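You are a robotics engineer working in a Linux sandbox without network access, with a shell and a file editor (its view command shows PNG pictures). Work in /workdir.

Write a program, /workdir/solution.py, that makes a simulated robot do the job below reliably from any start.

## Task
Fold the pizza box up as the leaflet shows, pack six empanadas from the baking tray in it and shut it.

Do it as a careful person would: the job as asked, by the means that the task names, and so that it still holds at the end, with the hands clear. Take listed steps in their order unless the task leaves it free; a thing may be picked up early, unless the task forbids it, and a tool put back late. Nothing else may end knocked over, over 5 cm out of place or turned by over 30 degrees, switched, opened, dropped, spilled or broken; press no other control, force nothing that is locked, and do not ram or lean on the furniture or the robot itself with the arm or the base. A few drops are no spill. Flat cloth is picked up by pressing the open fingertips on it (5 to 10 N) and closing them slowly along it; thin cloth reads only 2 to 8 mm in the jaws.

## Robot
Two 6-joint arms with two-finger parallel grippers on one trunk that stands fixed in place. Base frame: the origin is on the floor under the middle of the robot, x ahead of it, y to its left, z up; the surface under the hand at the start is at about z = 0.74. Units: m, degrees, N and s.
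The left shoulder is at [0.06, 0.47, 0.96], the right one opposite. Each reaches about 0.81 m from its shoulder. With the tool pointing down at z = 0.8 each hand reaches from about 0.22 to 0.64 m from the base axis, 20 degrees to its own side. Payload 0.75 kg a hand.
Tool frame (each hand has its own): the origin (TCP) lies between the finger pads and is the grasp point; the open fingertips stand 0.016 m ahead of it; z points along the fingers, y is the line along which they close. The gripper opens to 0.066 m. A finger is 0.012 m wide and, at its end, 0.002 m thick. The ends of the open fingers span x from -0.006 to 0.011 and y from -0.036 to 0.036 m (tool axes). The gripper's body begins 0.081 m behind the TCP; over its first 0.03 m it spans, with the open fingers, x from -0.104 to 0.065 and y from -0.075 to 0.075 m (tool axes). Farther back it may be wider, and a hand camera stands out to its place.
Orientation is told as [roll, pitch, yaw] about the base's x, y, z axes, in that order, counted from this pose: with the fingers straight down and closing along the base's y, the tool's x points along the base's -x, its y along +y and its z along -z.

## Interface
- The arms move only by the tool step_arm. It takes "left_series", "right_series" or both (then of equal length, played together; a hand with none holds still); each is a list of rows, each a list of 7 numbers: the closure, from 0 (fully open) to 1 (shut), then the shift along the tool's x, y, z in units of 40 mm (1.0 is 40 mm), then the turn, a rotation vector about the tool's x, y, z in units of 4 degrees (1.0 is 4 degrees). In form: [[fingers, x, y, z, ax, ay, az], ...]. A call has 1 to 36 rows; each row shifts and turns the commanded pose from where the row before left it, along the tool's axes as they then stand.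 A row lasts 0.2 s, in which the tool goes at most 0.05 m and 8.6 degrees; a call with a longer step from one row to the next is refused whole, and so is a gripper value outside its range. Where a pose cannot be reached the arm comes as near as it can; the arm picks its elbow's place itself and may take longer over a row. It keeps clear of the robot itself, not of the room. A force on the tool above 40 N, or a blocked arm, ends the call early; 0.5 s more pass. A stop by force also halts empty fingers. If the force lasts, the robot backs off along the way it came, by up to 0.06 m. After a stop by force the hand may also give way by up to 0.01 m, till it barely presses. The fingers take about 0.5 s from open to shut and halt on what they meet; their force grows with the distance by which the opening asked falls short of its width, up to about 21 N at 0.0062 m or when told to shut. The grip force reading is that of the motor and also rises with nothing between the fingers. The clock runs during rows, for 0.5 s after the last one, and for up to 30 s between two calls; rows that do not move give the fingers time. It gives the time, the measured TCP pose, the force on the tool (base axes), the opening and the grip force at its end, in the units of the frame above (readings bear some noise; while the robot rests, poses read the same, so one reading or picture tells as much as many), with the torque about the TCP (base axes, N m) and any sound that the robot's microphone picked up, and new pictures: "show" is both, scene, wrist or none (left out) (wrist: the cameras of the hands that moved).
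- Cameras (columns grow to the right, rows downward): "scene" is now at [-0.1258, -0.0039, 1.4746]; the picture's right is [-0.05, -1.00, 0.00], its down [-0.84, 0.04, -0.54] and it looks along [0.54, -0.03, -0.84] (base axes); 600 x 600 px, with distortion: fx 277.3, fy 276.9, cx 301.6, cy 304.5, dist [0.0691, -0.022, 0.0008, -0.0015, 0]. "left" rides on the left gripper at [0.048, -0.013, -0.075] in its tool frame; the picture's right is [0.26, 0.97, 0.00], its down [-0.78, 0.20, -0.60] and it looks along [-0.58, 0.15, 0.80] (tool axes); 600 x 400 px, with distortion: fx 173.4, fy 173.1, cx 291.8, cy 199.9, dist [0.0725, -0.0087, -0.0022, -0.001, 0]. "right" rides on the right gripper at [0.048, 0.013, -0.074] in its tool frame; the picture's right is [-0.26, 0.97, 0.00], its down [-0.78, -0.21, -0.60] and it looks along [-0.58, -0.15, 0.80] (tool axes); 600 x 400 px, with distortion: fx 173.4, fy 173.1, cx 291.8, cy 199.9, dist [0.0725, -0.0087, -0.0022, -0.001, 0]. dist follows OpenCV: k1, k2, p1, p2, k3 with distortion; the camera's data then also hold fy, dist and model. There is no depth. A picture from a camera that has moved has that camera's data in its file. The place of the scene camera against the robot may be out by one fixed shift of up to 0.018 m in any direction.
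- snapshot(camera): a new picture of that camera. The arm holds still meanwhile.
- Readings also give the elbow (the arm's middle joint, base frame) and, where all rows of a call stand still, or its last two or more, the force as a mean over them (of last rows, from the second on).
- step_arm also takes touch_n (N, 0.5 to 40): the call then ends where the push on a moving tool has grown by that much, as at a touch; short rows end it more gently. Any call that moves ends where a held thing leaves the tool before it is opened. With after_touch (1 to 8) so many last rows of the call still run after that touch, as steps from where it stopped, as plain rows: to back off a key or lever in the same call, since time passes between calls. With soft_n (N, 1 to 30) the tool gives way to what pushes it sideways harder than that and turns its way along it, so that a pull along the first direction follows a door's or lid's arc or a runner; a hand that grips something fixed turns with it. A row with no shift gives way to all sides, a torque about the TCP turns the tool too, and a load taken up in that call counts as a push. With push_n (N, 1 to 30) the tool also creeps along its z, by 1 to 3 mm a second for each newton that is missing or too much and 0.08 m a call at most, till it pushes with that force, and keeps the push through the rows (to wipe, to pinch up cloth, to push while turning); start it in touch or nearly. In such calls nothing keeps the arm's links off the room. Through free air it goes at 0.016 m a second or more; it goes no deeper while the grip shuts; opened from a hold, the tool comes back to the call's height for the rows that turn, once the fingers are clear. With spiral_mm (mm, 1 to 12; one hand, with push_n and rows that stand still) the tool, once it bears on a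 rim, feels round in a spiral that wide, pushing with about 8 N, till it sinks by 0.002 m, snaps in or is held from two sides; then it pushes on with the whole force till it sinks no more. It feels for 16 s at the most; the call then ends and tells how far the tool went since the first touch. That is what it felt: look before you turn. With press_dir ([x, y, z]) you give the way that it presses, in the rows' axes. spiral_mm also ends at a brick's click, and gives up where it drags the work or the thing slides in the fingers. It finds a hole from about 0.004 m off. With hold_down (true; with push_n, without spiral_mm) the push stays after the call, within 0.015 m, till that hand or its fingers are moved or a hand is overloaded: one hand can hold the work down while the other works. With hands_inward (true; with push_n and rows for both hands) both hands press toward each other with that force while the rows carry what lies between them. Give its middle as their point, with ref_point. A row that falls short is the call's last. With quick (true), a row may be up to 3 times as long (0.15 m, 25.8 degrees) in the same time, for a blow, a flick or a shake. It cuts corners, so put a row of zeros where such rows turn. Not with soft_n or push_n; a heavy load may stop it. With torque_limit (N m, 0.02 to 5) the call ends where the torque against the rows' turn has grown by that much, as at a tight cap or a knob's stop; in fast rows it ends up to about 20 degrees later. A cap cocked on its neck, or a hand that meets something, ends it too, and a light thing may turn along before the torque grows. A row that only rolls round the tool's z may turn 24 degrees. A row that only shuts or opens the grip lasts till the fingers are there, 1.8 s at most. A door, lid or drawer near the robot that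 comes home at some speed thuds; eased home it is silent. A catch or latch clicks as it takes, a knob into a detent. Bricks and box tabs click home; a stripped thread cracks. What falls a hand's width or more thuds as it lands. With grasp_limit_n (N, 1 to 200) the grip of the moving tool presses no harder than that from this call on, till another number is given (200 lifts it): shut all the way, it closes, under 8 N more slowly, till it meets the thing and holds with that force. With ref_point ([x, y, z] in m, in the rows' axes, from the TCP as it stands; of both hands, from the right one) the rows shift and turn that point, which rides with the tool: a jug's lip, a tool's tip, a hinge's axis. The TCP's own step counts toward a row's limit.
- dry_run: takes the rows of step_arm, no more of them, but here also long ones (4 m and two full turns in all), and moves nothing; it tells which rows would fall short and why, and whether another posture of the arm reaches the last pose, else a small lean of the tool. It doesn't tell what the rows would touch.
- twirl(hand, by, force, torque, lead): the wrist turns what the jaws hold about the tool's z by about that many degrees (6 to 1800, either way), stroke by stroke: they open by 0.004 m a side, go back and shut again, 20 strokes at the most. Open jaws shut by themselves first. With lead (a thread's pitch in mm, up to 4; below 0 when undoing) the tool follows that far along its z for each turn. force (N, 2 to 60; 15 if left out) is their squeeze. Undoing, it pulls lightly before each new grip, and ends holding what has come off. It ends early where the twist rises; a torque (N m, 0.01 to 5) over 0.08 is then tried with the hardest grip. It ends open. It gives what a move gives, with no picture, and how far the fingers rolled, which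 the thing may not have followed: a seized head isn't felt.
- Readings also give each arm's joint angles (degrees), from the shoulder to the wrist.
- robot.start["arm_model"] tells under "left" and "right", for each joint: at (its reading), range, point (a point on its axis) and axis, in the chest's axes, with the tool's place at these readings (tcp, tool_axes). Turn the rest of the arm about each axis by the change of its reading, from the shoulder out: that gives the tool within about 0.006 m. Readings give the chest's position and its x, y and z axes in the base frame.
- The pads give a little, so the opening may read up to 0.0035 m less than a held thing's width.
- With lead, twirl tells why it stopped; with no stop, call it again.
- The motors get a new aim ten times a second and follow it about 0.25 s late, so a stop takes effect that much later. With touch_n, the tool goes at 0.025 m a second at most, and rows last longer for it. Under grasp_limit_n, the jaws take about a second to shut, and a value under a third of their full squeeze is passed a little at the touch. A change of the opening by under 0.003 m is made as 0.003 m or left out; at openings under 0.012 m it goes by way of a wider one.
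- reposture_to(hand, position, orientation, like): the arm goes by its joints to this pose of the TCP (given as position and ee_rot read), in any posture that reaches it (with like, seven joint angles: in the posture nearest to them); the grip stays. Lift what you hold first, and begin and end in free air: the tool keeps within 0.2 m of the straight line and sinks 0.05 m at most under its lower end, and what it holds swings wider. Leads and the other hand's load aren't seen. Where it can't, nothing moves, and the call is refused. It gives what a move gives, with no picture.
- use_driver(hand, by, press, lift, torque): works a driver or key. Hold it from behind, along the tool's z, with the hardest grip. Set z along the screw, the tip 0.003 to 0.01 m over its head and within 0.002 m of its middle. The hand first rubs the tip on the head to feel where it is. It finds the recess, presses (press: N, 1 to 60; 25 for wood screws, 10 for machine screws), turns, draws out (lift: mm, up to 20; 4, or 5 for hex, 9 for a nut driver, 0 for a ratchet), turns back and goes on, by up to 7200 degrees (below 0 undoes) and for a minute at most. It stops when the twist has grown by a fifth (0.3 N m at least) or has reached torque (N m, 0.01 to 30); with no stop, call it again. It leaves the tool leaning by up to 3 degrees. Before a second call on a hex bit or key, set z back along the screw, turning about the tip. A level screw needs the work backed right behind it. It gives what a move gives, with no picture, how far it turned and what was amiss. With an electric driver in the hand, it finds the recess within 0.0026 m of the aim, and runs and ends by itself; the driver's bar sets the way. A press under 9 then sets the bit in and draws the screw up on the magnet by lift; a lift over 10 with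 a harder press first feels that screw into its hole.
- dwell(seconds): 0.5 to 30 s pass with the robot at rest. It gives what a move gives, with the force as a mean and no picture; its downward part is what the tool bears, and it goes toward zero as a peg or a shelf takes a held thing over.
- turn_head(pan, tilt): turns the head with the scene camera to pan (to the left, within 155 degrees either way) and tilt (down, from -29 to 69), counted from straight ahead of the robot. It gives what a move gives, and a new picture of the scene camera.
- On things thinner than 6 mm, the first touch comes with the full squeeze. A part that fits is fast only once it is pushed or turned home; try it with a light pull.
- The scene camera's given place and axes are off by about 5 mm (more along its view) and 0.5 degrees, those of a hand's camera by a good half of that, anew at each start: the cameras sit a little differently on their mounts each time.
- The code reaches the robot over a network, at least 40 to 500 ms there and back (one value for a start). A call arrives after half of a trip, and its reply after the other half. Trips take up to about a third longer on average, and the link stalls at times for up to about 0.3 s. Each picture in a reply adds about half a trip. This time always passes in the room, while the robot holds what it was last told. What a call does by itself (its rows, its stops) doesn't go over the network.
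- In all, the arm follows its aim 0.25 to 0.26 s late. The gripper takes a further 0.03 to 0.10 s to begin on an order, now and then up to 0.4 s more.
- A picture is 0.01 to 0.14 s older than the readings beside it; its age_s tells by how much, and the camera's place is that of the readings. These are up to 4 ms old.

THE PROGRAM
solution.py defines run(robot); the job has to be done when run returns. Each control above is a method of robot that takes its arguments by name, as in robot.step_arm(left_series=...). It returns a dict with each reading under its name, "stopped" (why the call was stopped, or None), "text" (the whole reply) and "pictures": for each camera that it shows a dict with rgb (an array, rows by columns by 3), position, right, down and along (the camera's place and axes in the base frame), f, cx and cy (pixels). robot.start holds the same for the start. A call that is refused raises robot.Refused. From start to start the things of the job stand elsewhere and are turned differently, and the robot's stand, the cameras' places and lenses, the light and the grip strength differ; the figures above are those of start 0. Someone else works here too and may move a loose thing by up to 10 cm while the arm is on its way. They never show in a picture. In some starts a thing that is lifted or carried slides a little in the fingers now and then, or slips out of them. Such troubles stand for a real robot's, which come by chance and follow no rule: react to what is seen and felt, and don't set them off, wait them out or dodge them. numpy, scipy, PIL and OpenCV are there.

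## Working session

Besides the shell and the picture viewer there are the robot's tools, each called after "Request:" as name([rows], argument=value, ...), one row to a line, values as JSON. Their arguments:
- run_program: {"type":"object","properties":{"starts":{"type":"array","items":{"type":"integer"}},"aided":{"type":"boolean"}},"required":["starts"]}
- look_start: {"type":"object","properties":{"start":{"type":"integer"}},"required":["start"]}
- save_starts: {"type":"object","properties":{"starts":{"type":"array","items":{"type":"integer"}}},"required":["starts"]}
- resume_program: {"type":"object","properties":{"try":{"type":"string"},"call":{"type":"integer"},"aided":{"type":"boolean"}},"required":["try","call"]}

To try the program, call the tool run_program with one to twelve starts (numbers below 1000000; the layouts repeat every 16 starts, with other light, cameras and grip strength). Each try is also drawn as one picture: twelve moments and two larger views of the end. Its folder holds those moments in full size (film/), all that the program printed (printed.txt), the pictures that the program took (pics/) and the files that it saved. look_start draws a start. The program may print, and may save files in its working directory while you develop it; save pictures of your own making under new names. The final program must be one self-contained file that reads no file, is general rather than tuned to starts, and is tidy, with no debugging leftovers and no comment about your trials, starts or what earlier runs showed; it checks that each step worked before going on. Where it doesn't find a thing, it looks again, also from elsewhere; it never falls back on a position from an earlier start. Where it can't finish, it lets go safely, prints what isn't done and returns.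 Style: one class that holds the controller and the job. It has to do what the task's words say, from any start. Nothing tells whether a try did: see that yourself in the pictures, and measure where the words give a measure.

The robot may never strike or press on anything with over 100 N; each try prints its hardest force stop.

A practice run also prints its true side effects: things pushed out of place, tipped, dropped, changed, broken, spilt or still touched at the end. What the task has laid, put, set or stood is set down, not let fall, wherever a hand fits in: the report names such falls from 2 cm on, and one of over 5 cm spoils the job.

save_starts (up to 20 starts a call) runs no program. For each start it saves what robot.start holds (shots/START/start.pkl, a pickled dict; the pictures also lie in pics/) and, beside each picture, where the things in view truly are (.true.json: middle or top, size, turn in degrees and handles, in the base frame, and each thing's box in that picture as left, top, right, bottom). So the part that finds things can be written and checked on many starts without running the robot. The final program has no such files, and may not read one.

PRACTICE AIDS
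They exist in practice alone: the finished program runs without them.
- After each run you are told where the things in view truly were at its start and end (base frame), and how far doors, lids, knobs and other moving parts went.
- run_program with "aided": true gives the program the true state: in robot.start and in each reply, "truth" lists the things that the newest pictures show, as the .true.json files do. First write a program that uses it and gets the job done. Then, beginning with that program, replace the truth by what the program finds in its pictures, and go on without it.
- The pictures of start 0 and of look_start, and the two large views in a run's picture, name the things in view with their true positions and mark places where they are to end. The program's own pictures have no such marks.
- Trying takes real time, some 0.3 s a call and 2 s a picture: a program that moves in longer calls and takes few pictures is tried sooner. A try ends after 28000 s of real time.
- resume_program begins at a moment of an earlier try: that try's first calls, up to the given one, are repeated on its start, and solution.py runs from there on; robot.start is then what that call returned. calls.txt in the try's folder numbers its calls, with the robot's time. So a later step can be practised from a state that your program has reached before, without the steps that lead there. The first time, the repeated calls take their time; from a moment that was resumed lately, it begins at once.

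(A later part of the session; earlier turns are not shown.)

```bash
cd /workdir && ls && cat mk.sh && cat dev/core.py
```

```text
__pycache__
dev
mk.sh
pics
runs
shots
solution.py
start0
truthlist.py
#!/bin/bash
cd /workdir; cat "$@" > solution.py; python3 -m py_compile solution.py
import re
import cv2
import numpy as np
from scipy.spatial.transform import Rotation as Rot

X, Y, Z = np.eye(3)
DOWN = np.diag([-1.0, 1.0, -1.0])
SIDE = {'left': -1, 'right': 1}
UPPER = np.array([0.06, 0.0, 0.3])
FORE, HAND = 0.3, 0.1996
FLANGE = np.array([[0, 0, 1], [0, 1, 0], [-1, 0, 0.0]])
GIVE = np.radians([0.5, 0.27, 0.22, 0.5, 0.42, 2.0])
PLAY = np.radians([0.24, 0.2, 0.34, 0.16, 0.15, 0.2])
WIDE = 0.066
TABLE = 0.74
CARD = 0.003


def unit(v):
    v = np.array(v, float)
    return v / np.linalg.norm(v)


def rot(axis, deg):
    return Rot.from_rotvec(unit(axis) * np.radians(deg)).as_matrix()


def spin(k, a):
    c, s = np.cos(a), np.sin(a)
    M = np.eye(3)
    i, j = (k + 1) % 3, (k + 2) % 3
    M[i, i] = M[j, j] = c
    M[j, i], M[i, j] = s, -s
    return M


def shoulder(h):
    return np.array([0.06, -0.47 * SIDE[h], 0.96])


def frames(h, q):
    S = shoulder(h)
    A = spin(2, q[0])
    B = A @ spin(1, q[1])
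    C = B @ spin(1, q[2])
    D = C @ spin(0, q[3])
    F = D @ spin(1, q[4])
    E = S + B @ UPPER
    W = E + C[:, 0] * FORE
    axes = np.array([A[:, 2], A[:, 1], B[:, 1], C[:, 0], D[:, 1], F[:, 0]])
    return W + F[:, 0] * HAND, F @ spin(0, q[5]) @ FLANGE, np.array([S, S, E, W, W, W]), axes


def fk(h, q):
    return frames(h, q)[:2]


def ik(h, p, R):
    d = p - R[:, 2] * HAND - shoulder(h)
    r, far, a = np.hypot(d[0], d[1]), np.linalg.norm(d), np.linalg.norm(UPPER)
    if far > a + FORE - 1e-4:
        return None
    rise = np.arctan2(d[2], r) + np.arccos((a * a + far * far - FORE ** 2) / (2 * a * far))
    q0, q1 = np.arctan2(d[1], d[0]), np.arctan2(UPPER[2], UPPER[0]) - rise
    q2 = -np.arctan2(d[2] - a * np.sin(rise), r - a * np.cos(rise)) - q1
    M = (spin(2, q0) @ spin(1, q1 + q2)).T @ R @ FLANGE.T
    return np.array([q0, q1, q2, np.arctan2(M[1, 0], -M[2, 0]), np.arccos(np.clip(M[0, 0], -1, 1)),
                     np.arctan2(M[0, 1], M[0, 2])])


def yielding(h, q, load=None):
    """How far the joints give way under the arm's weight and a load (force, tool point)."""
    P, R, pts, axes = frames(h, q)
    lever = lambda at, force: (np.cross(at - pts, force) * axes).sum(1)
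    w, p = lever(pts[3], -Z), lever(P, -Z)
    give = np.radians([0, 2.1 * w[1] + 0.5 * p[1], 0.5 * w[2] + 0.6 * p[2], 2 * p[3], 0.1 + 1.5 * p[4], 0])
    return give if load is None else give + GIVE * lever(P + R @ load[1], load[0])


def between(a, b, step, turn, n=1):
    rv = Rot.from_matrix(a[1].T @ b[1]).as_rotvec()
    n = int(np.ceil(max(n, np.linalg.norm(b[0] - a[0]) / step, np.degrees(np.linalg.norm(rv)) / turn) - 1e-6))
    return [(a[0] + (b[0] - a[0]) * t, a[1] @ Rot.from_rotvec(rv * t).as_matrix()) for t in np.arange(1, n + 1) / n]


def tip(side=0, width=0.0):
    """The end of one finger's pad (side 1 or -1) or the point between them, in the tool frame."""
    return np.array([0.0025, side * width / 2, 0.016])


def at(point, R, t=tip()):
    """The pose that puts the tool point t at this place."""
    return np.array(point, float) - R @ t, R


def tool(z, y):
    z = unit(z)
    y = unit(y - z * (y @ z))
    return np.c_[np.cross(y, z), y, z]


class GiveUp(Exception):
    pass


class Job:
    def __init__(self, robot):
        self.robot, self.now = robot, robot.start
        self.off = {h: np.zeros(6) for h in SIDE}
        self.jaws = {h: self.now[h + '_opening'] for h in SIDE}
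        self.cmd = {h: self.read(h) for h in SIDE}
        self.aim, self.way, self.bias, self.load = {}, {}, {}, {}
        for h in SIDE:
            self.resync(h)

    # ---- arms
    def read(self, h):
        return (np.array(self.now[h + '_position']),
                Rot.from_euler('xyz', self.now[h + '_ee_rot'], degrees=True).as_matrix() @ DOWN)

    def joints(self, h):
        a, s = np.radians(self.now[h + '_joint angles']), SIDE[h]
        q = ik(h, *self.read(h))
        if q is None:
            q = np.array([s * a[0], a[1], a[3] - np.pi / 2, s * a[4], a[5], s * a[6]])
        return q + self.off[h]

    def pose(self, h):
        return fk(h, self.joints(h))

    def point(self, h, t):
        p, R = self.pose(h)
        return p + R @ t

    def width(self, h):
        return self.now[h + '_opening']

    def force(self, h):
        return np.array(self.now[h + '_wrist_force'])

    def resync(self, h):
        q = self.joints(h)
        give, asked = yielding(h, q), ik(h, *self.cmd[h])
        self.aim[h], self.bias[h], self.load[h] = fk(h, q), np.zeros(6), (np.zeros(3), tip())
        self.way[h] = np.zeros(6) if asked is None else np.clip(
            (asked + self.off[h] + give - q) / (PLAY + 0.4 * abs(give)), -1, 1)

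    def reposture(self, h, p, R):
        q, s = ik(h, np.array(p, float), R) - self.off[h], SIDE[h]
        p, R = fk(h, q)
        like = np.degrees([s * q[0], q[1], 0, q[2] + np.pi / 2, s * q[3], q[4], s * q[5]])
        self.now = self.robot.reposture_to(hand=h, position=p.tolist(), like=like.tolist(),
                                           orientation=Rot.from_matrix(R @ DOWN).as_euler('xyz', degrees=True).tolist())
        self.cmd[h] = p, R
        self.resync(h)

    def lay(self, h, poses, jaws=None, load=None, step=0.025, turn=6, rows=1):
        """Commanded poses and openings that bring the soft arm through the poses, bearing the load at the last."""
        path, last = [], self.aim[h]
        jaws = np.broadcast_to(self.jaws[h] if jaws is None else jaws, len(poses))
        ramp, width = np.ndim(jaws.base) > 0, self.jaws[h]
        for pose, w in zip(poses, jaws):
            part = between(last, pose, step, turn, rows)
            path += zip(part, np.linspace(width if ramp else w, w, len(part) + 1)[1:])
            last, width = pose, w
        load, old = load or (np.zeros(3), self.load[h][1]), self.load[h]
        plan, q0, cmd = [], ik(h, *self.aim[h]), self.cmd[h]
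        for i, (pose, w) in enumerate(path):
            q, f = ik(h, *pose), (i + 1) / len(path)
            if q is None:
                raise GiveUp('a place is out of reach')
            self.way[h], q0 = np.clip(self.way[h] + (q - q0) / np.radians(0.25), -1, 1), q
            give = yielding(h, q, (old[0] + (load[0] - old[0]) * f, old[1] + (load[1] - old[1]) * f))
            nxt = fk(h, q - self.off[h] - give + (PLAY + 0.4 * abs(give)) * self.way[h] + self.bias[h])
            plan += [(c, w) for c in between(cmd, nxt, 0.048, 8.4)]
            cmd = nxt
        self.aim[h], self.load[h] = last, load
        return plan

    def play(self, plans, **options):
        n = max(map(len, plans.values()))
        for i in range(0, n, 36):
            series, past = {}, {}
            for h, plan in plans.items():
                (p, R), rows = self.cmd[h], []
                past[h] = [(self.cmd[h], self.jaws[h])] + (plan + [plan[-1]] * n)[i:min(n, i + 36)]
                for (p2, R2), w in past[h][1:]:
                    turn = np.degrees(Rot.from_matrix(R.T @ R2).as_rotvec())
                    rows.append(np.r_[np.clip(1 - w / WIDE, 0, 1), R.T @ (p2 - p) / 0.04, turn / 4].tolist())
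                    p, R = p2, R2
                series[h + '_series'], (self.cmd[h], self.jaws[h]) = rows, past[h][-1]
            self.now = self.robot.step_arm(**series, **options)
            why = self.now['stopped']
            if why:
                row = re.search(r'row (\d+)', why)
                for h in plans:
                    k = min(int(row[1]), len(past[h]) - 1) if row else 1
                    (a, _), (b, R) = past[h][k - 1][0], past[h][k][0]
                    along = (self.read(h)[0] - a) @ (b - a) / max((b - a) @ (b - a), 1e-12)
                    self.cmd[h] = self.read(h) if 'measured one' in why or not row else (a + (b - a) * along, R)
                    self.jaws[h] = past[h][k][1]
                    self.resync(h)
                return False
        return True

    def go(self, h, *poses, jaws=None, load=None, step=0.025, turn=6, rows=1, **options):
        return self.play({h: self.lay(h, poses, jaws, load, step, turn, rows)}, **options)

    def grip(self, h, width, **options):
        return self.play({h: [(self.cmd[h], width)]}, **options)

    def settle(self, h, within=0.001, tries=3):
        """Takes out what the joints' friction has left between the pose aimed at and the one read."""
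        for _ in range(tries):
            if np.linalg.norm(self.aim[h][0] - self.pose(h)[0]) < within:
                return
            error = ik(h, *self.aim[h]) - self.joints(h)
            large = abs(error) > np.radians([0.08, 0.08, 0.1, 0.2, 0.2, 0.4])
            self.bias[h] += np.where(large, 0.8 * error, 0)
            self.way[h] = np.where(large, np.sign(error), self.way[h])
            self.go(h, self.aim[h], load=self.load[h])
```

```bash
cd /workdir && cat dev/dbg.py && cat dev/t.py && cat dev/mont.py
```

```text
import pickle
OFF0={'left':np.radians([-1.5,-0.3,0.5,2.6,-2.95,-0.95]),'right':np.radians([1.31,-0.35,1.09,-3.25,-2.41,-1.85])}
class Dev(Job):
    seen={}
    def __init__(s,robot,off=OFF0):
        Job.__init__(s,robot)
        if off:
            s.off={h:off[h].copy() for h in off}
            for h in SIDE: s.resync(h)
    def play(s,plans,**k):
        ok=Job.play(s,plans,**k)
        ex=[l for l in s.now['text'].split('\n') if not l.startswith(('time','left_','right_','chest','head','stops so far','left joints','right joints'))]
        if ex: print('  >>',[e[:110] for e in ex])
        return ok
    def snap(s,*cams):
        for c in cams:
            r=s.robot.snapshot(camera=c)
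            for x in r.get('truth',[]): s.seen[x['name']]=x
    def ang(s,n): return s.seen['pizza box '+n]['now']
    def box(s):
        t=s.seen['pizza box']; return np.array(t['centre'])*[1,1,0]+Z*TABLE,rot(Z,t['yaw']+180)
    def show(s,tag,h,side=0,cam=()):
        t=tip(side,s.width(h)); s.snap(*cam)
        a=' '.join(k[10:].replace('right ','R').replace('left ','L').replace(' ','')+'=%.1f'%v['now'] for k,v in s.seen.items() if abs(v.get('now',0))>0.6) if cam else ''
        bx=s.seen.get('pizza box',{}) if cam else {}
        f=lambda v:'(%s)'%' '.join('%.0f'%x for x in v)
        print(tag,h[0],'tip(%.1f %.1f %.1f)'%tuple(s.point(h,t)*1000),'err',f((s.point(h,t)-s.aim[h][0]-s.aim[h][1]@t)*1000),'F',f(s.force(h)),'w%.1f/%.0f g%.0f'%(s.width(h)*1000,s.jaws[h]*1000,s.now[h+'_grip_force']),a,*([f(np.array(bx['centre'][:2])*1000),bx['yaw'],bx['tilt'] or ''] if bx else []))
from scipy.optimize import brentq
def bear(s,h,P,R,side,w,F,jaws=None,**k):
    t=tip(side,w)
    s.go(h,at(P,R,t),jaws=jaws,load=(Z*s.push+s.H,t),**k)
    s.push=np.clip(s.push+0.4*(F-s.force(h)[2]),0.3*F,1.8*F)
    P[2]=s.point(h,t)[2]
def edge(L,d,th,al):
    th,al=np.radians([th,al]); u=d+L*np.cos(th)+0.0015*np.sin(th); v=-0.0015+L*np.sin(th)-0.0015*np.cos(th)
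    return u*np.cos(al)+v*np.sin(al),-u*np.sin(al)+v*np.cos(al)
def gap(L,d,th,al):
    if th<=al+90: return edge(L,d,th,al)[0]
    th,al=np.radians([th,al]); return ((d*np.sin(th)+0.0015*np.cos(th))+0.0015)/np.sin(th-al)
def away(s,h,P,side):
    w=s.width(h); R=s.aim[h][1]; s.H=Z*0
    s.go(h,at(P+Z*0.003,R,tip(side,w)),rows=3); s.go(h,at(P+Z*0.010,R,tip(side,WIDE)),jaws=[WIDE],step=0.004,rows=3)
def lift(s,h,K,n,L,side,F=24,H=4,pre=0.009,dl=-0.3):
    c,B=s.box(); n=B@np.array(n,float); K=c+B@np.array(K,float); ax=np.cross(n,Z); s.H=n*0
    RR=lambda a: rot(ax,a)@tool(-Z,-n*side)
    w=L+0.009; I,O=tip(side,w),tip(-side,w); E=K+n*(L+0.004)
    s.go(h,at(E+Z*0.09,RR(2),O),jaws=w,grasp_limit_n=200); s.go(h,at(E+Z*0.014,RR(2),O)); s.settle(h,tries=2)
    P=E-n*w; s.go(h,at(P+Z*0.002,RR(2),I),load=(Z*3,I),step=0.004); zi=s.point(h,I)[2]
    s.go(h,at(E+Z*0.008,RR(-7),O)); s.go(h,at(E-Z*0.001,RR(-7),O),load=(Z*3,O),step=0.004); zo=s.point(h,O)[2]
    s.lev=lev=-np.degrees((zi-zo)/w); E[2]=zo; E=E-n*0.007; s.zi=zi
    s.go(h,at(E,RR(-7),O),load=(Z*2,O),step=0.003)
    P=E-n*w; P[2]=zi
    s.go(h,at(P,RR(lev-0.3),I),load=(Z*12,I*[1,0.3,1]),turn=1.5)
    P=s.point(h,I); s.push=F-6; w=s.width(h)
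    s.grip(h,w-0.005); s.show('close1 lev %.1f zi %.1f zo %.1f'%(lev,zi*1000,zo*1000),h,-side); w=s.width(h); s.H=n*H
    bear(s,h,P,RR(lev+1.5),side,w,F,rows=3)
    bear(s,h,P,RR(lev+3),side,w,F,rows=2); s.show('press',h,-side,[h])
    w=s.width(h)
    bear(s,h,P,RR(lev+3.5),side,w-0.001,F,jaws=w-pre-0.001,rows=3); s.show('close2 %.0f'%(s.push),h,-side)
    for a in (8,13,18,23,29,36,44):
        w=s.width(h)
        bear(s,h,P,RR(lev+a),side,w,F,jaws=max(w,L-0.002)-pre,turn=1.8); s.show('rot%.0f'%a,h,-side,[h] if a in (18,44) else [])
        if s.width(h)<s.jaws[h]+0.002: break
    away(s,h,P,side)
    s.go(h,at(P+Z*0.09,RR(0),tip(side,WIDE))); s.show('up',h,-1,[h,'scene'])
def bend(s,h,K,n,L,side,th0,F=24,H=5):
    c,B=s.box(); n=B@np.array(n,float); K=c+B@np.array(K,float); ax=np.cross(n,Z)
    RR=lambda a: rot(ax,a)@tool(-Z,-n*side)
    a0=s.lev+1.2; d=min(L*0.82,WIDE-0.005-edge(L,0,th0,0)[0]); w=min(WIDE,edge(L,d,th0,0)[0]+0.008); I=tip(side,w)
    P=K-n*d; s.H=n*0
    s.go(h,at(P+Z*0.08,RR(a0),I),jaws=w); s.go(h,at(P+Z*0.012,RR(a0),I)); s.settle(h,tries=2)
    P[2]=s.zi; s.go(h,at(P,RR(a0),I),load=(Z*6,I),step=0.004)
    P=s.point(h,I); s.push=F-5; bear(s,h,P,RR(a0),side,w,F,rows=2)
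    s.grip(h,0,grasp_limit_n=5); s.show('touch d%.0f wg%.1f'%(d*1000,edge(L,d,th0,a0)[0]*1000),h,-side,[h])
    d+=s.width(h)-edge(L,d,th0,a0)[0]; P=s.point(h,tip(side,s.width(h)))
    wg,up=edge(L,d,th0,a0); s.H=n*H
    pre=lambda dl: np.interp(dl,[10,20,35,60],[0.008,0.0055,0.0045,0.004])
    bear(s,h,P,RR(a0),side,wg,F,jaws=wg-pre(th0),rows=2,grasp_limit_n=200); s.show('close d%.0f wg%.1f'%(d*1000,wg*1000),h,-side)
    for a in (3,8,15,22,30,38,45):
        th=brentq(lambda t:edge(L,d,t,a)[1]-up,a-5,a+90) if edge(L,d,a+90,a)[1]>up else a+90
        wg=gap(L,d,th,a)
        bear(s,h,P,RR(a),side,wg,F,jaws=[wg-pre(th-a)],turn=2.5); s.show('rot%.0f th%.0f wg%.1f'%(a,th,wg*1000),h,-side,[h] if a in(15,30,45) else [])
    if th-45>38:
        lo=gap(L,d,168,45) if d>0.03 else gap(L,d,140,45); s.H=n*0
        while True:
            w0=s.width(h); w=max(lo,w0-0.005)
            bear(s,h,P,RR(45),side,w,F,jaws=[max(0,w-0.007)],rows=3); s.show('shut',h,-side,[h])
            if s.width(h)<lo+0.0005 or s.width(h)>w0-0.001: break
    w=min(WIDE,s.width(h)+0.008); s.grip(h,w); away(s,h,P,side,WIDE)
    s.go(h,at(P+Z*0.02,RR(20),tip(side,WIDE)),at(P+Z*0.08,RR(0),tip(side,WIDE))); s.show('up',h,-1,[h,'scene'])
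def run(robot):
    s=Dev(robot); h='right'
    s.reposture('left',[0.33,0.45,0.98],DOWN)
    s.reposture(h,[0.33,-0.3,0.9],rot(Z,90)@DOWN)
    s.show('start',h,1,['right','scene'])
    lift(s,h,[-0.101,-0.27,0],-X,0.042,-1)
    lift(s,h,[-0.1065,-0.05,0],-X,0.0495,-1)
    lift(s,h,[0.101,-0.27,0],X,0.042,1)
    s.go(h,(np.array([0.43,-0.45,0.86]),DOWN))
    lift(s,h,[0,-0.372,0],-Y,0.042,1)
import sys,glob
from PIL import Image,ImageDraw
# usage: mont.py rundir cam idxs [crop l,t,r,b] [scale] [cols]
d,cam=sys.argv[1:3]
fs=sorted(glob.glob(f'/workdir/runs/{d}/pics/*{cam}.png'))
idx=eval('list(range(len(fs)))['+sys.argv[3]+']') if ':' in sys.argv[3] else [int(x) for x in sys.argv[3].split(',')]
crop=eval(sys.argv[4]) if len(sys.argv)>4 and sys.argv[4]!='-' else None
sc=float(sys.argv[5]) if len(sys.argv)>5 else 1
cols=int(sys.argv[6]) if len(sys.argv)>6 else 3
ims=[]
for i in idx:
    im=Image.open(fs[i])
    if 'scene' not in fs[i]: im=im.rotate(180)
    if crop: im=im.crop(crop)
    im=im.resize((int(im.width*sc),int(im.height*sc)),Image.LANCZOS)
    ImageDraw.Draw(im).text((3,3),f'{i} '+fs[i].split('/')[-1][:-4],fill=(255,0,0)); ims.append(im)
w,h=max(i.width for i in ims),max(i.height for i in ims)
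W=Image.new('RGB',(w*min(cols,len(ims)),h*((len(ims)+cols-1)//cols)))
for k,im in enumerate(ims): W.paste(im,((k%cols)*w,(k//cols)*h))
W.save('/workdir/pics/a.png'); print(len(fs),W.size)
```

```bash
cd /workdir && ls start0/pics shots/0 shots/0/pics runs | head -80; cat dev/pnp.py; cat dev/bundle.py
```

```text
runs:
002_start1
003_start0
004_start0
005_start0
005_start12
005_start3
006_start0
007_start0
008_start0
009_start0
010_start0
011_start0
012_start0
013_start0
014_start0
015_start0
016_start0
017_start0
018_start0
019_start0
020_start0
021_start0
022_start0
023_start0
024_start0
025_start0
026_start0
027_start0
028_start0
029_start0
030_start0
031_start0
032_start0
033_start0

shots/0:
pics
start.pkl

shots/0/pics:
000_left.json
000_left.png
000_left.true.json
000_right.json
000_right.png
000_right.true.json
000_scene.json
000_scene.png
000_scene.true.json

start0/pics:
000_left.json
000_left.png
000_right.json
000_right.png
000_scene.json
000_scene.png
import numpy as np,cv2,pickle
from scipy.spatial.transform import Rotation as Rot
from scipy.ndimage import map_coordinates
from geo import *
from kin import *
# half outline (x>0), from the front to the back, mm
HALF=np.array([(0,214.8),(41,214.8),(43,218.4),(75,218.4),(77,214.8),(103,214.8),(106,168),(109,164.8),(143.6,164.8),(154,146.8),(154,108),(156,108),(156,-109),(154,-109),(154,-146),(143.6,-164.8),(109,-164.8),(102,-171),(112,-173),(122,-178),(136,-194),(143,-212),(143,-350.5),(102.5,-366),(102,-372),(97,-373),(86,-414),(0,-414)],float)/1000
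def segs(H):
    P=np.vstack([H,(H*[-1,1])[::-1][1:-1]]); return P,np.roll(P,-1,0)
def samples(H,ds=0.004):
    A,B=segs(H); out=[]
    for i,(a,b) in enumerate(zip(A,B)):
        L=np.linalg.norm(b-a)
        if L<0.008: continue
        n=max(1,int((L-0.004)/ds))
        for t in (np.arange(n)+.5)/n:
            t=(0.002+t*(L-0.004))/L; d=(b-a)/L
            out.append((*(a+t*(b-a)),-d[1],d[0],i,t))
    return np.array(out)
def project(c,q):
    z=np.maximum(q[:,2],1e-3);x=q[:,0]/z;y=q[:,1]/z;r2=np.minimum(x*x+y*y,6)
    k1,k2,p1,p2,k3=c.d; g=1+k1*r2+k2*r2*r2
    uv=np.c_[c.K[0,0]*(x*g+2*p1*x*y+p2*(r2+2*x*x))+c.K[0,2],c.K[1,1]*(y*g+p1*(r2+2*y*y)+2*p2*x*y)+c.K[1,2]]
    uv[(q[:,2]<0.01)|(r2>=5)]=-999
    return uv
def fit(c,T,S,ranges=(28,20,14,8,5,3,3),top=0.0015,prior=(0.015,0.07)):
    """T=(R,t): box->world. returns corrected camera (R rows, pos)"""
    gray=np.log(cv2.GaussianBlur(c.rgb.astype('f').mean(2),(0,0),0.7)+8)
    P=np.c_[S[:,:2],np.full(len(S),top)]@T[0].T+T[1]; N=np.c_[S[:,2:4],np.zeros(len(S))]@T[0].T
    D=np.cross(N,[0,0,1.])
    x=np.zeros(6); H,W=gray.shape
    def pr(x,P): return project(c,(P-c.pos-x[:3])@(c.R@Rot.from_rotvec(x[3:]).as_matrix().T).T)
    for rg in ranges:
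        uv=pr(x,P); t=pr(x,P+D*1e-3)-uv; t/=np.linalg.norm(t,axis=1)[:,None]+1e-9
        n=np.c_[-t[:,1],t[:,0]]; n*=np.sign(((pr(x,P+N*1e-3)-uv)*n).sum(1))[:,None]
        k=np.arange(-rg-2,rg+2.1,0.5); G=uv[:,None]+n[:,None]*k[None,:,None]
        v=sum(map_coordinates(gray,[G[...,1]+o*t[:,1:2],G[...,0]+o*t[:,0:1]],order=1,cval=np.nan) for o in (-1,0,1))/3
        g=v[:,:-4]-v[:,4:]; lo=np.log(75)
        g=np.where((np.nan_to_num(np.minimum(v[:,4:],np.roll(v,-3,1)[:,4:]))>lo)&(np.nan_to_num(v[:,:-4])>np.log(140)),np.nan_to_num(g),0)
        kk=k[2:-2]; j=np.argmax(np.minimum(g,0.35)*np.exp(-0.5*(kk/rg)**2)+0.2*g,1); j=np.clip(j,1,len(kk)-2); i=np.arange(len(S))
        a,b,d=g[i,j-1],g[i,j],g[i,j+1]; off=kk[j]+0.5*np.clip(0.5*(a-d)/np.minimum(a-2*b+d,-1e-6),-1,1)
        ok=(b>0.08)&(a>0)&(d>0); tgt=uv+n*off[:,None]
        for it in range(4):
            u=pr(x,P); r=((tgt-u)*n).sum(1)
            J=np.array([((pr(x+e*1e-5,P)-u)*n).sum(1)/1e-5 for e in np.eye(6)]).T
            sg=max(0.4,rg/5); w=ok/(1+(r/sg)**2)/sg**2
            Pi=np.diag([prior[0]**-2]*3+[prior[1]**-2]*3)*4
            A=J.T@(J*w[:,None])+Pi; x=x+np.linalg.solve(A,J.T@(w*r)-Pi@x)
    good=ok&(abs(r)<1.2)
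    return dict(x=x,n=good.sum(),nok=ok.sum(),rms=np.sqrt(np.mean(r[good]**2)),cov=np.linalg.inv(A),uv=u,tgt=tgt,ok=ok,good=good,r=r,nrm=n,P=P,
                R=c.R@Rot.from_rotvec(x[3:]).as_matrix().T,pos=c.pos+x[:3])
if __name__=='__main__':
    from PIL import Image
    np.set_printoptions(precision=1,suppress=True,linewidth=160)
    S=samples(HALF); res={}
    for st in (0,12,3):
        D=pickle.load(open(f'../runs/005_start{st}/cal.pkl','rb')); T=(np.eye(3),np.array(D['box']['centre'])+[0,0,0.0005])
        ims=[]
        for d in D['data']:
            if d['pic'] is None: continue
            c=Cam(d['pic']); f=fit(c,T,S); f['d']=d; res.setdefault(st,[]).append(f)
            if st==0: print(d['h'][0],np.degrees(d['q']),f['x'][:3]*1000,np.degrees(f['x'][3:]),f['n'],f['nok'],round(f['rms'],2),np.sqrt(np.diag(f['cov']))[:3]*1000)
            im=c.rgb.copy()
            for u,g in zip(f['uv'],f['good']): cv2.circle(im,tuple(int(round(a)) for a in u),1,(0,200,0) if g else (255,0,0),-1)
            ims.append(im)
        if st==0: Image.fromarray(np.vstack([np.hstack(ims[i:i+3]) for i in (0,6,18)])).save('../pics/a.png')
    pickle.dump(res,open('pnp.pkl','wb'))
from pnp import *
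from scipy.optimize import least_squares
np.set_printoptions(precision=2,suppress=True,linewidth=170)
res=pickle.load(open('pnp.pkl','rb')); S=samples(HALF)
def lever(h,q):
    P,R,pts,ax=frames(h,q); lw=(np.cross(pts[3]-pts,[0,0,-1.])*ax).sum(1);lp=(np.cross(P-pts,[0,0,-1.])*ax).sum(1)
    return np.array([0,lw[1],lw[2],lp[3],lp[4],0])
def model(h,d,x):
    q=ik(h,*d['pose']); dr=np.clip((d['qs'][-1]-d['q'])/np.radians(0.3),-1,1)
    lv=lever(h,q)
    p,R=fk(h,q+x[:6]+x[12:18]*lv+x[18:24]*dr+x[24:30]*np.tanh(lv/0.01))
    c=d['pic']; p0,Rm=d['pose']
    cp=Rm.T@(c['position']-p0)+x[6:9]; cR=Rot.from_rotvec(x[9:12]).as_matrix()@Rm.T@np.array([c['right'],c['down'],c['along']]).T
    return p+R@cp,R@cR
def resid(h,F,x):
    out=[]
    for f in F:
        p,R=model(h,f['d'],x); g=f['good']
        u=project(Cam(f['d']['pic']),(f['P'][g]-p)@R); out.append(((f['tgt'][g]-u)*f['nrm'][g]).sum(1))
    return out
if __name__=='__main__':
  for st in res:
    for h in SG:
        F=[f for f in res[st] if f['d']['h']==h]
        for name,use in (('off',[1,1,0,0,0]),('all',[1,1,1,1,0])):
            sg=np.r_[[0.05]*6,[0.003]*3,[0.006]*3,[0.05]*6,[0.02]*6,[0.02]*6]*(np.repeat(use,6)+1e-6)
            r=least_squares(lambda z:np.r_[np.concatenate(resid(h,F,z*sg)),z*3],np.zeros(30),loss='cauchy'); x=r.x*sg
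            print(st,h,name,'rms %.2f med %.2f'%(np.std(r.fun),np.median(abs(r.fun))),np.degrees(x[:6]),x[6:9]*1000,np.degrees(x[9:12]),*[np.degrees(x[6*k:6*k+6]) for k in (2,3,4) if use[k]])
```

View /workdir/start0/pics/000_scene.png

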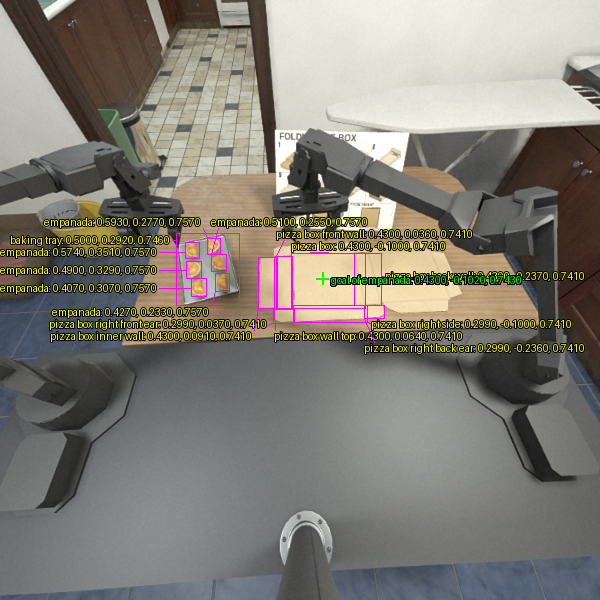

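```bash
cd /workdir && ls -la pics | head -50; ls runs/003_start0 runs/003_start0/pics | head -60; ls runs/033_start0 runs/033_start0/film
```

```text
total 4692
drwxr-xr-x 2 agent agent    4096 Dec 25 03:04 .
drwxr-xr-x 8 agent agent    4096 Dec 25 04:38 ..
-rw-r--r-- 1 agent agent  912648 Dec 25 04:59 a.png
-rw-r--r-- 1 agent agent 3151047 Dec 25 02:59 all.png
-rw-r--r-- 1 agent agent  725535 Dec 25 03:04 b.png
runs/003_start0:
calls.txt
film
film.png
pics
printed.txt
solution.py

runs/003_start0/pics:
000_left.json
000_left.png
000_right.json
000_right.png
000_scene.json
000_scene.png
002_right.json
002_right.png
004_right.json
004_right.png
007_right.json
007_right.png
009_right.json
009_right.png
011_right.json
011_right.png
014_right.json
014_right.png
018_scene.json
018_scene.png
020_right.json
020_right.png
022_right.json
022_right.png
025_right.json
025_right.png
runs/033_start0:
calls.txt
film
film.png
pics
printed.txt
solution.py

runs/033_start0/film:
00_0s.png
01_11s.png
02_28s.png
03_38s.png
04_49s.png
05_66s.png
06_76s.png
07_97s.png
08_103s.png
09_115s.png
10_136s.png
11_139s.png
```

```bash
cd /workdir && python3 dev/mont.py 003_start0 right 1,2,3,4,5,6 - 1 2
```

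```text
10 (1200, 1200)
```

View /workdir/pics/a.png

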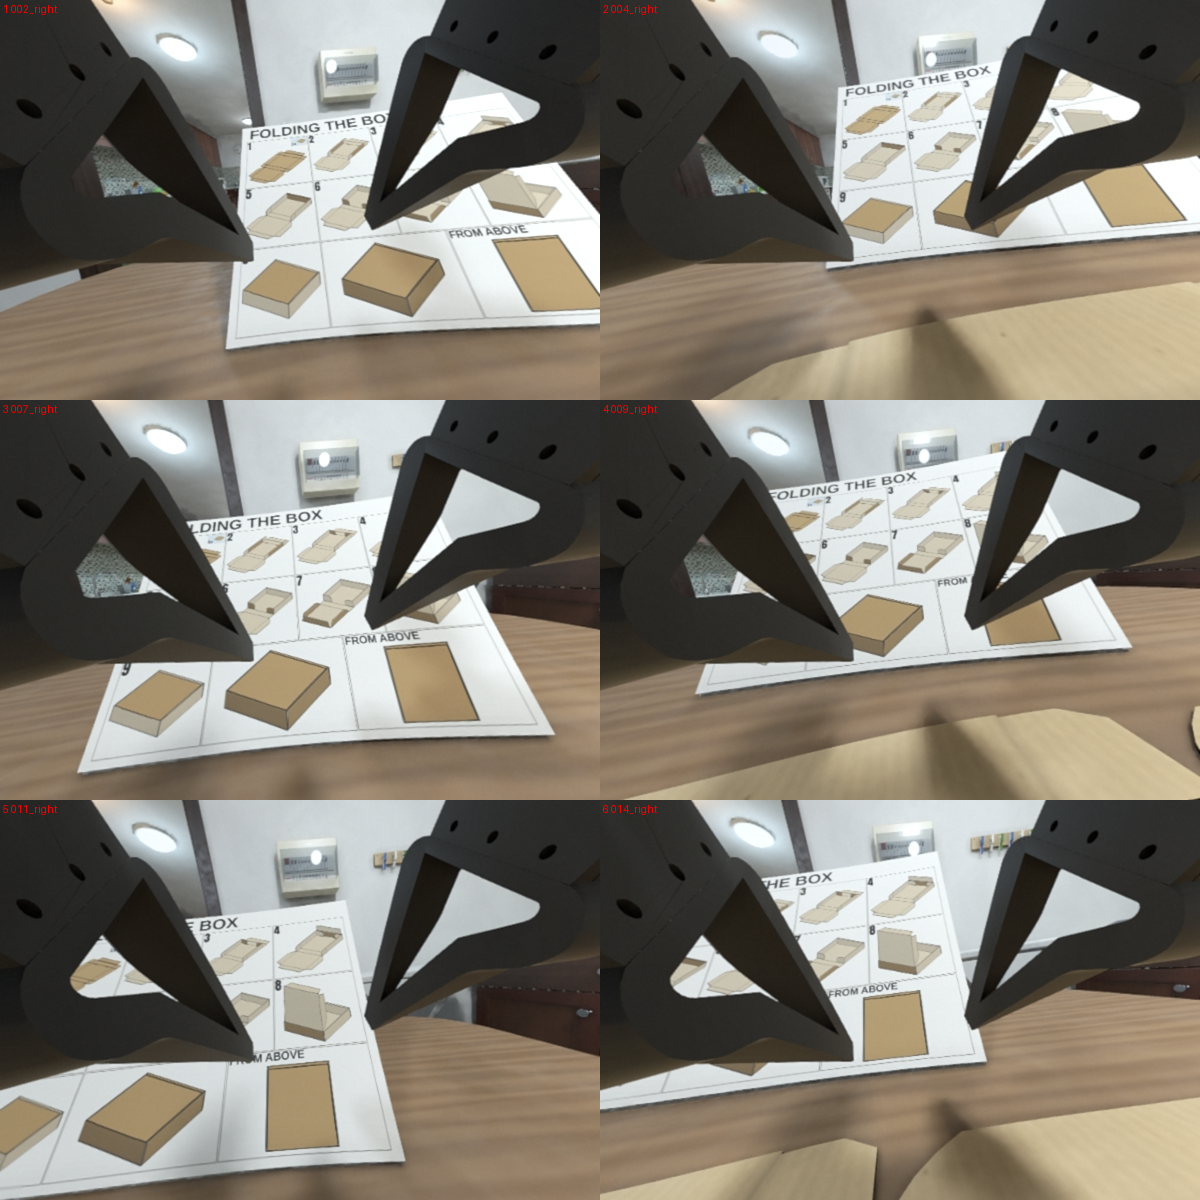

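View /workdir/runs/033_start0/film.png

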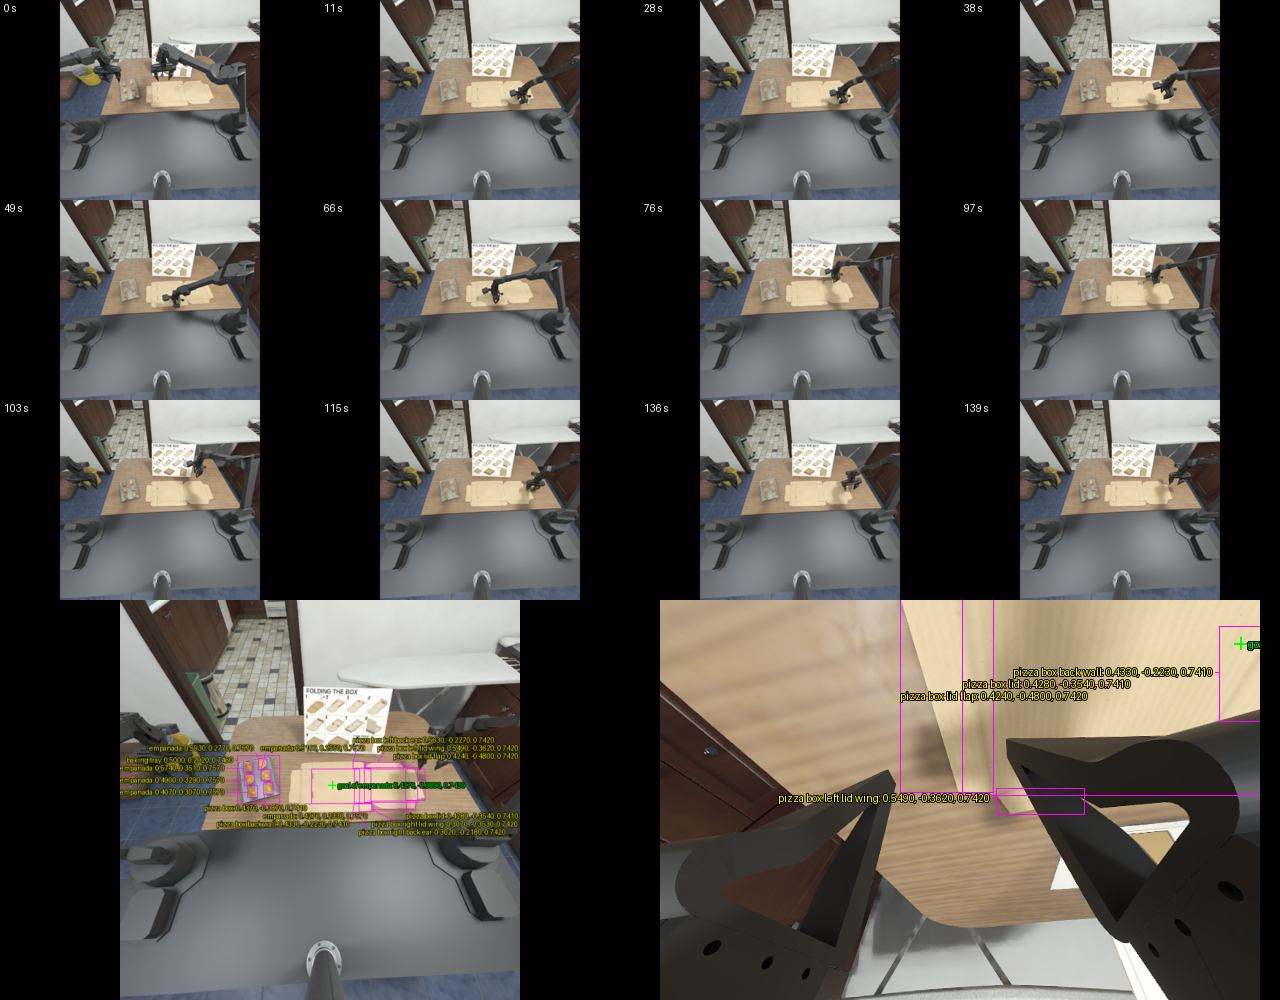

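```bash
cd /workdir && cp dev/t.py dev/t_old1.py && sed -n '/^def lift/,/^def bend/p' runs/032_start0/solution.py && cat runs/032_start0/printed.txt | cut -c1-170 | head -70
```

```text
def lift(s,h,K,n,L,side,F=25,H=6,pre=0.009,dl=-0.3):
    c,B=s.box(); n=B@np.array(n,float); K=c+B@np.array(K,float); ax=np.cross(n,Z); s.H=n*0
    RR=lambda a: rot(ax,a)@tool(-Z,-n*side)
    w=WIDE; I,O=tip(side,w),tip(-side,w); E=K+n*(L+0.004)
    s.go(h,at(E+Z*0.09,RR(2),O),jaws=w,grasp_limit_n=200); s.go(h,at(E+Z*0.014,RR(2),O)); s.settle(h,tries=2)
    P=E-n*w; s.go(h,at(P+Z*0.002,RR(2),I),load=(Z*3,I),step=0.004); zi=s.point(h,I)[2]
    s.go(h,at(E+Z*0.008,RR(-7),O)); s.go(h,at(E-Z*0.001,RR(-7),O),load=(Z*3,O),step=0.004); zo=s.point(h,O)[2]
    s.lev=lev=-np.degrees((zi-zo)/w); E[2]=zo; E=E-n*0.007; s.zi=zi
    s.go(h,at(E,RR(-7),O),load=(Z*2,O),step=0.003)
    P=E-n*w; P[2]=zi
    s.go(h,at(P,RR(lev-0.3),I),load=(Z*12,I*[1,0.3,1]),turn=1.5)
    P=s.point(h,I); s.push=F-6; w=s.width(h)
    s.grip(h,w-0.005); s.show('close1 lev %.1f zi %.1f zo %.1f'%(lev,zi*1000,zo*1000),h,-side); w=s.width(h); s.H=n*H
    bear(s,h,P,RR(lev+1.5),side,w,F,rows=3)
    bear(s,h,P,RR(lev+3),side,w,F,rows=2); s.show('press',h,-side,[h])
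    w=s.width(h)
    bear(s,h,P,RR(lev+3.5),side,w-0.001,F,jaws=w-pre-0.001,rows=3); s.show('close2 %.0f'%(s.push),h,-side)
    w0=s.width(h); d=w0-L; A=np.arange(6,46,3.); al=np.radians(A); W=d*np.cos(al)+np.sqrt(L*L-(d*np.sin(al))**2)
    s.go(h,*[at(P,RR(lev+a),tip(side,w)) for a,w in zip(A,W)],jaws=W-np.interp(A,[20,45],[pre,0.007]),load=(Z*s.push+s.H,tip(side,W[-1]))); s.show('rot wg%.1f'%(W[-1]*1000),h,-side,[h])
    away(s,h,P,side)
    s.go(h,at(P+Z*0.09,RR(0),tip(side,WIDE))); s.show('up',h,-1,[h,'scene'])
def bend(s,h,K,n,L,side,th0,F=24,H=5):
start r tip(294.5 -302.3 877.9) err (0 0 0) F (7 6 -0) w66.0/66 g0  (430 -100) -180.0 
close1 lev -2.1 zi 742.5 zo 740.1 r tip(290.9 -368.4 740.6) err (-2 2 1) F (-13 -2 24) w60.5/59 g4 
press r tip(290.7 -367.9 743.6) err (-0 -0 0) F (-13 -4 26) w60.5/59 g4 Rlidwing=4.7 (431 -99) -180.0 
close2 19 r tip(291.1 -367.8 744.3) err (-0 -0 1) F (-13 -2 24) w60.1/50 g20 
rot wg52.8 r tip(317.3 -365.9 774.0) err (1 2 -1) F (-10 0 14) w43.7/46 g0 Rlidwing=5.6 (431 -100) -180.0 
up r tip(353.3 -366.4 833.5) err (2 1 1) F (7 1 -2) w66.0/66 g0 Rlidwing=5.6 (432 -99) -179.0 
close1 lev -2.0 zi 743.7 zo 741.4 r tip(280.0 -150.9 741.6) err (-2 1 0) F (-10 -9 19) w61.1/60 g3 
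press r tip(280.4 -150.6 744.5) err (0 0 0) F (-13 -8 26) w61.0/60 g2 Rlidwing=5.6 Rside=3.9 (434 -99) -179.0 
close2 19 r tip(281.0 -150.3 745.1) err (0 0 0) F (-13 -8 25) w60.6/51 g21 
rot wg56.7 r tip(303.9 -148.2 778.6) err (1 2 -1) F (-7 -0 16) w49.0/50 g0 Rlidwing=5.6 Rside=2.3 (434 -99) -179.0 
up r tip(342.3 -147.2 835.0) err (1 3 2) F (7 7 -2) w65.7/66 g0 Rlidwing=5.6 Rside=2.3 (436 -101) -179.0 
close1 lev -2.6 zi 742.1 zo 739.2 r tip(581.1 -369.0 739.2) err (1 -1 0) F (11 2 9) w64.9/61 g9 
press r tip(579.8 -369.6 742.3) err (-1 -1 -0) F (16 1 17) w64.7/61 g7 Rlidwing=5.6 Rside=2.3 Llidwing=4.6 (435 -100) -180.0 
close2 28 r tip(577.3 -369.5 742.7) err (-1 -1 -0) F (15 1 20) w61.2/55 g14 
rot wg53.3 r tip(546.1 -369.4 771.7) err (-6 -0 -4) F (3 -1 31) w45.2/46 g0 Rlidwing=5.6 Rside=2.3 Llidwing=9.7 (432 -100) 180.0 
up r tip(580.5 -368.6 832.9) err (-1 0 1) F (-13 -1 0) w66.0/66 g0 Rlidwing=5.6 Rside=2.3 Llidwing=9.7 (432 -100) 180.0 
close1 lev -2.8 zi 742.0 zo 738.8 r tip(431.6 -514.7 738.6) err (-0 -5 0) F (1 -3 16) w63.4/61 g5 
press r tip(431.6 -514.8 741.8) err (-1 -1 -0) F (2 -7 20) w63.2/61 g5 Rlidwing=5.6 Rside=2.3 lidflap=4.6 Llidwing=9.7 (432 -100) 180.0 
close2 22 r tip(431.6 -514.5 742.5) err (-1 -1 -0) F (4 -7 21) w62.9/53 g21 
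rot wg54.1 r tip(432.2 -482.4 772.1) err (-0 4 -2) F (-4 -5 22) w42.8/47 g0 Rlidwing=5.6 Rside=2.3 Llidwing=9.7 (431 -94) 180.0 
up r tip(431.0 -516.9 830.4) err (-1 -0 -1) F (-2 1 -6) w66.0/66 g0 Rlidwing=5.6 Rside=2.3 Llidwing=9.7 (432 -90) 180.0 
```

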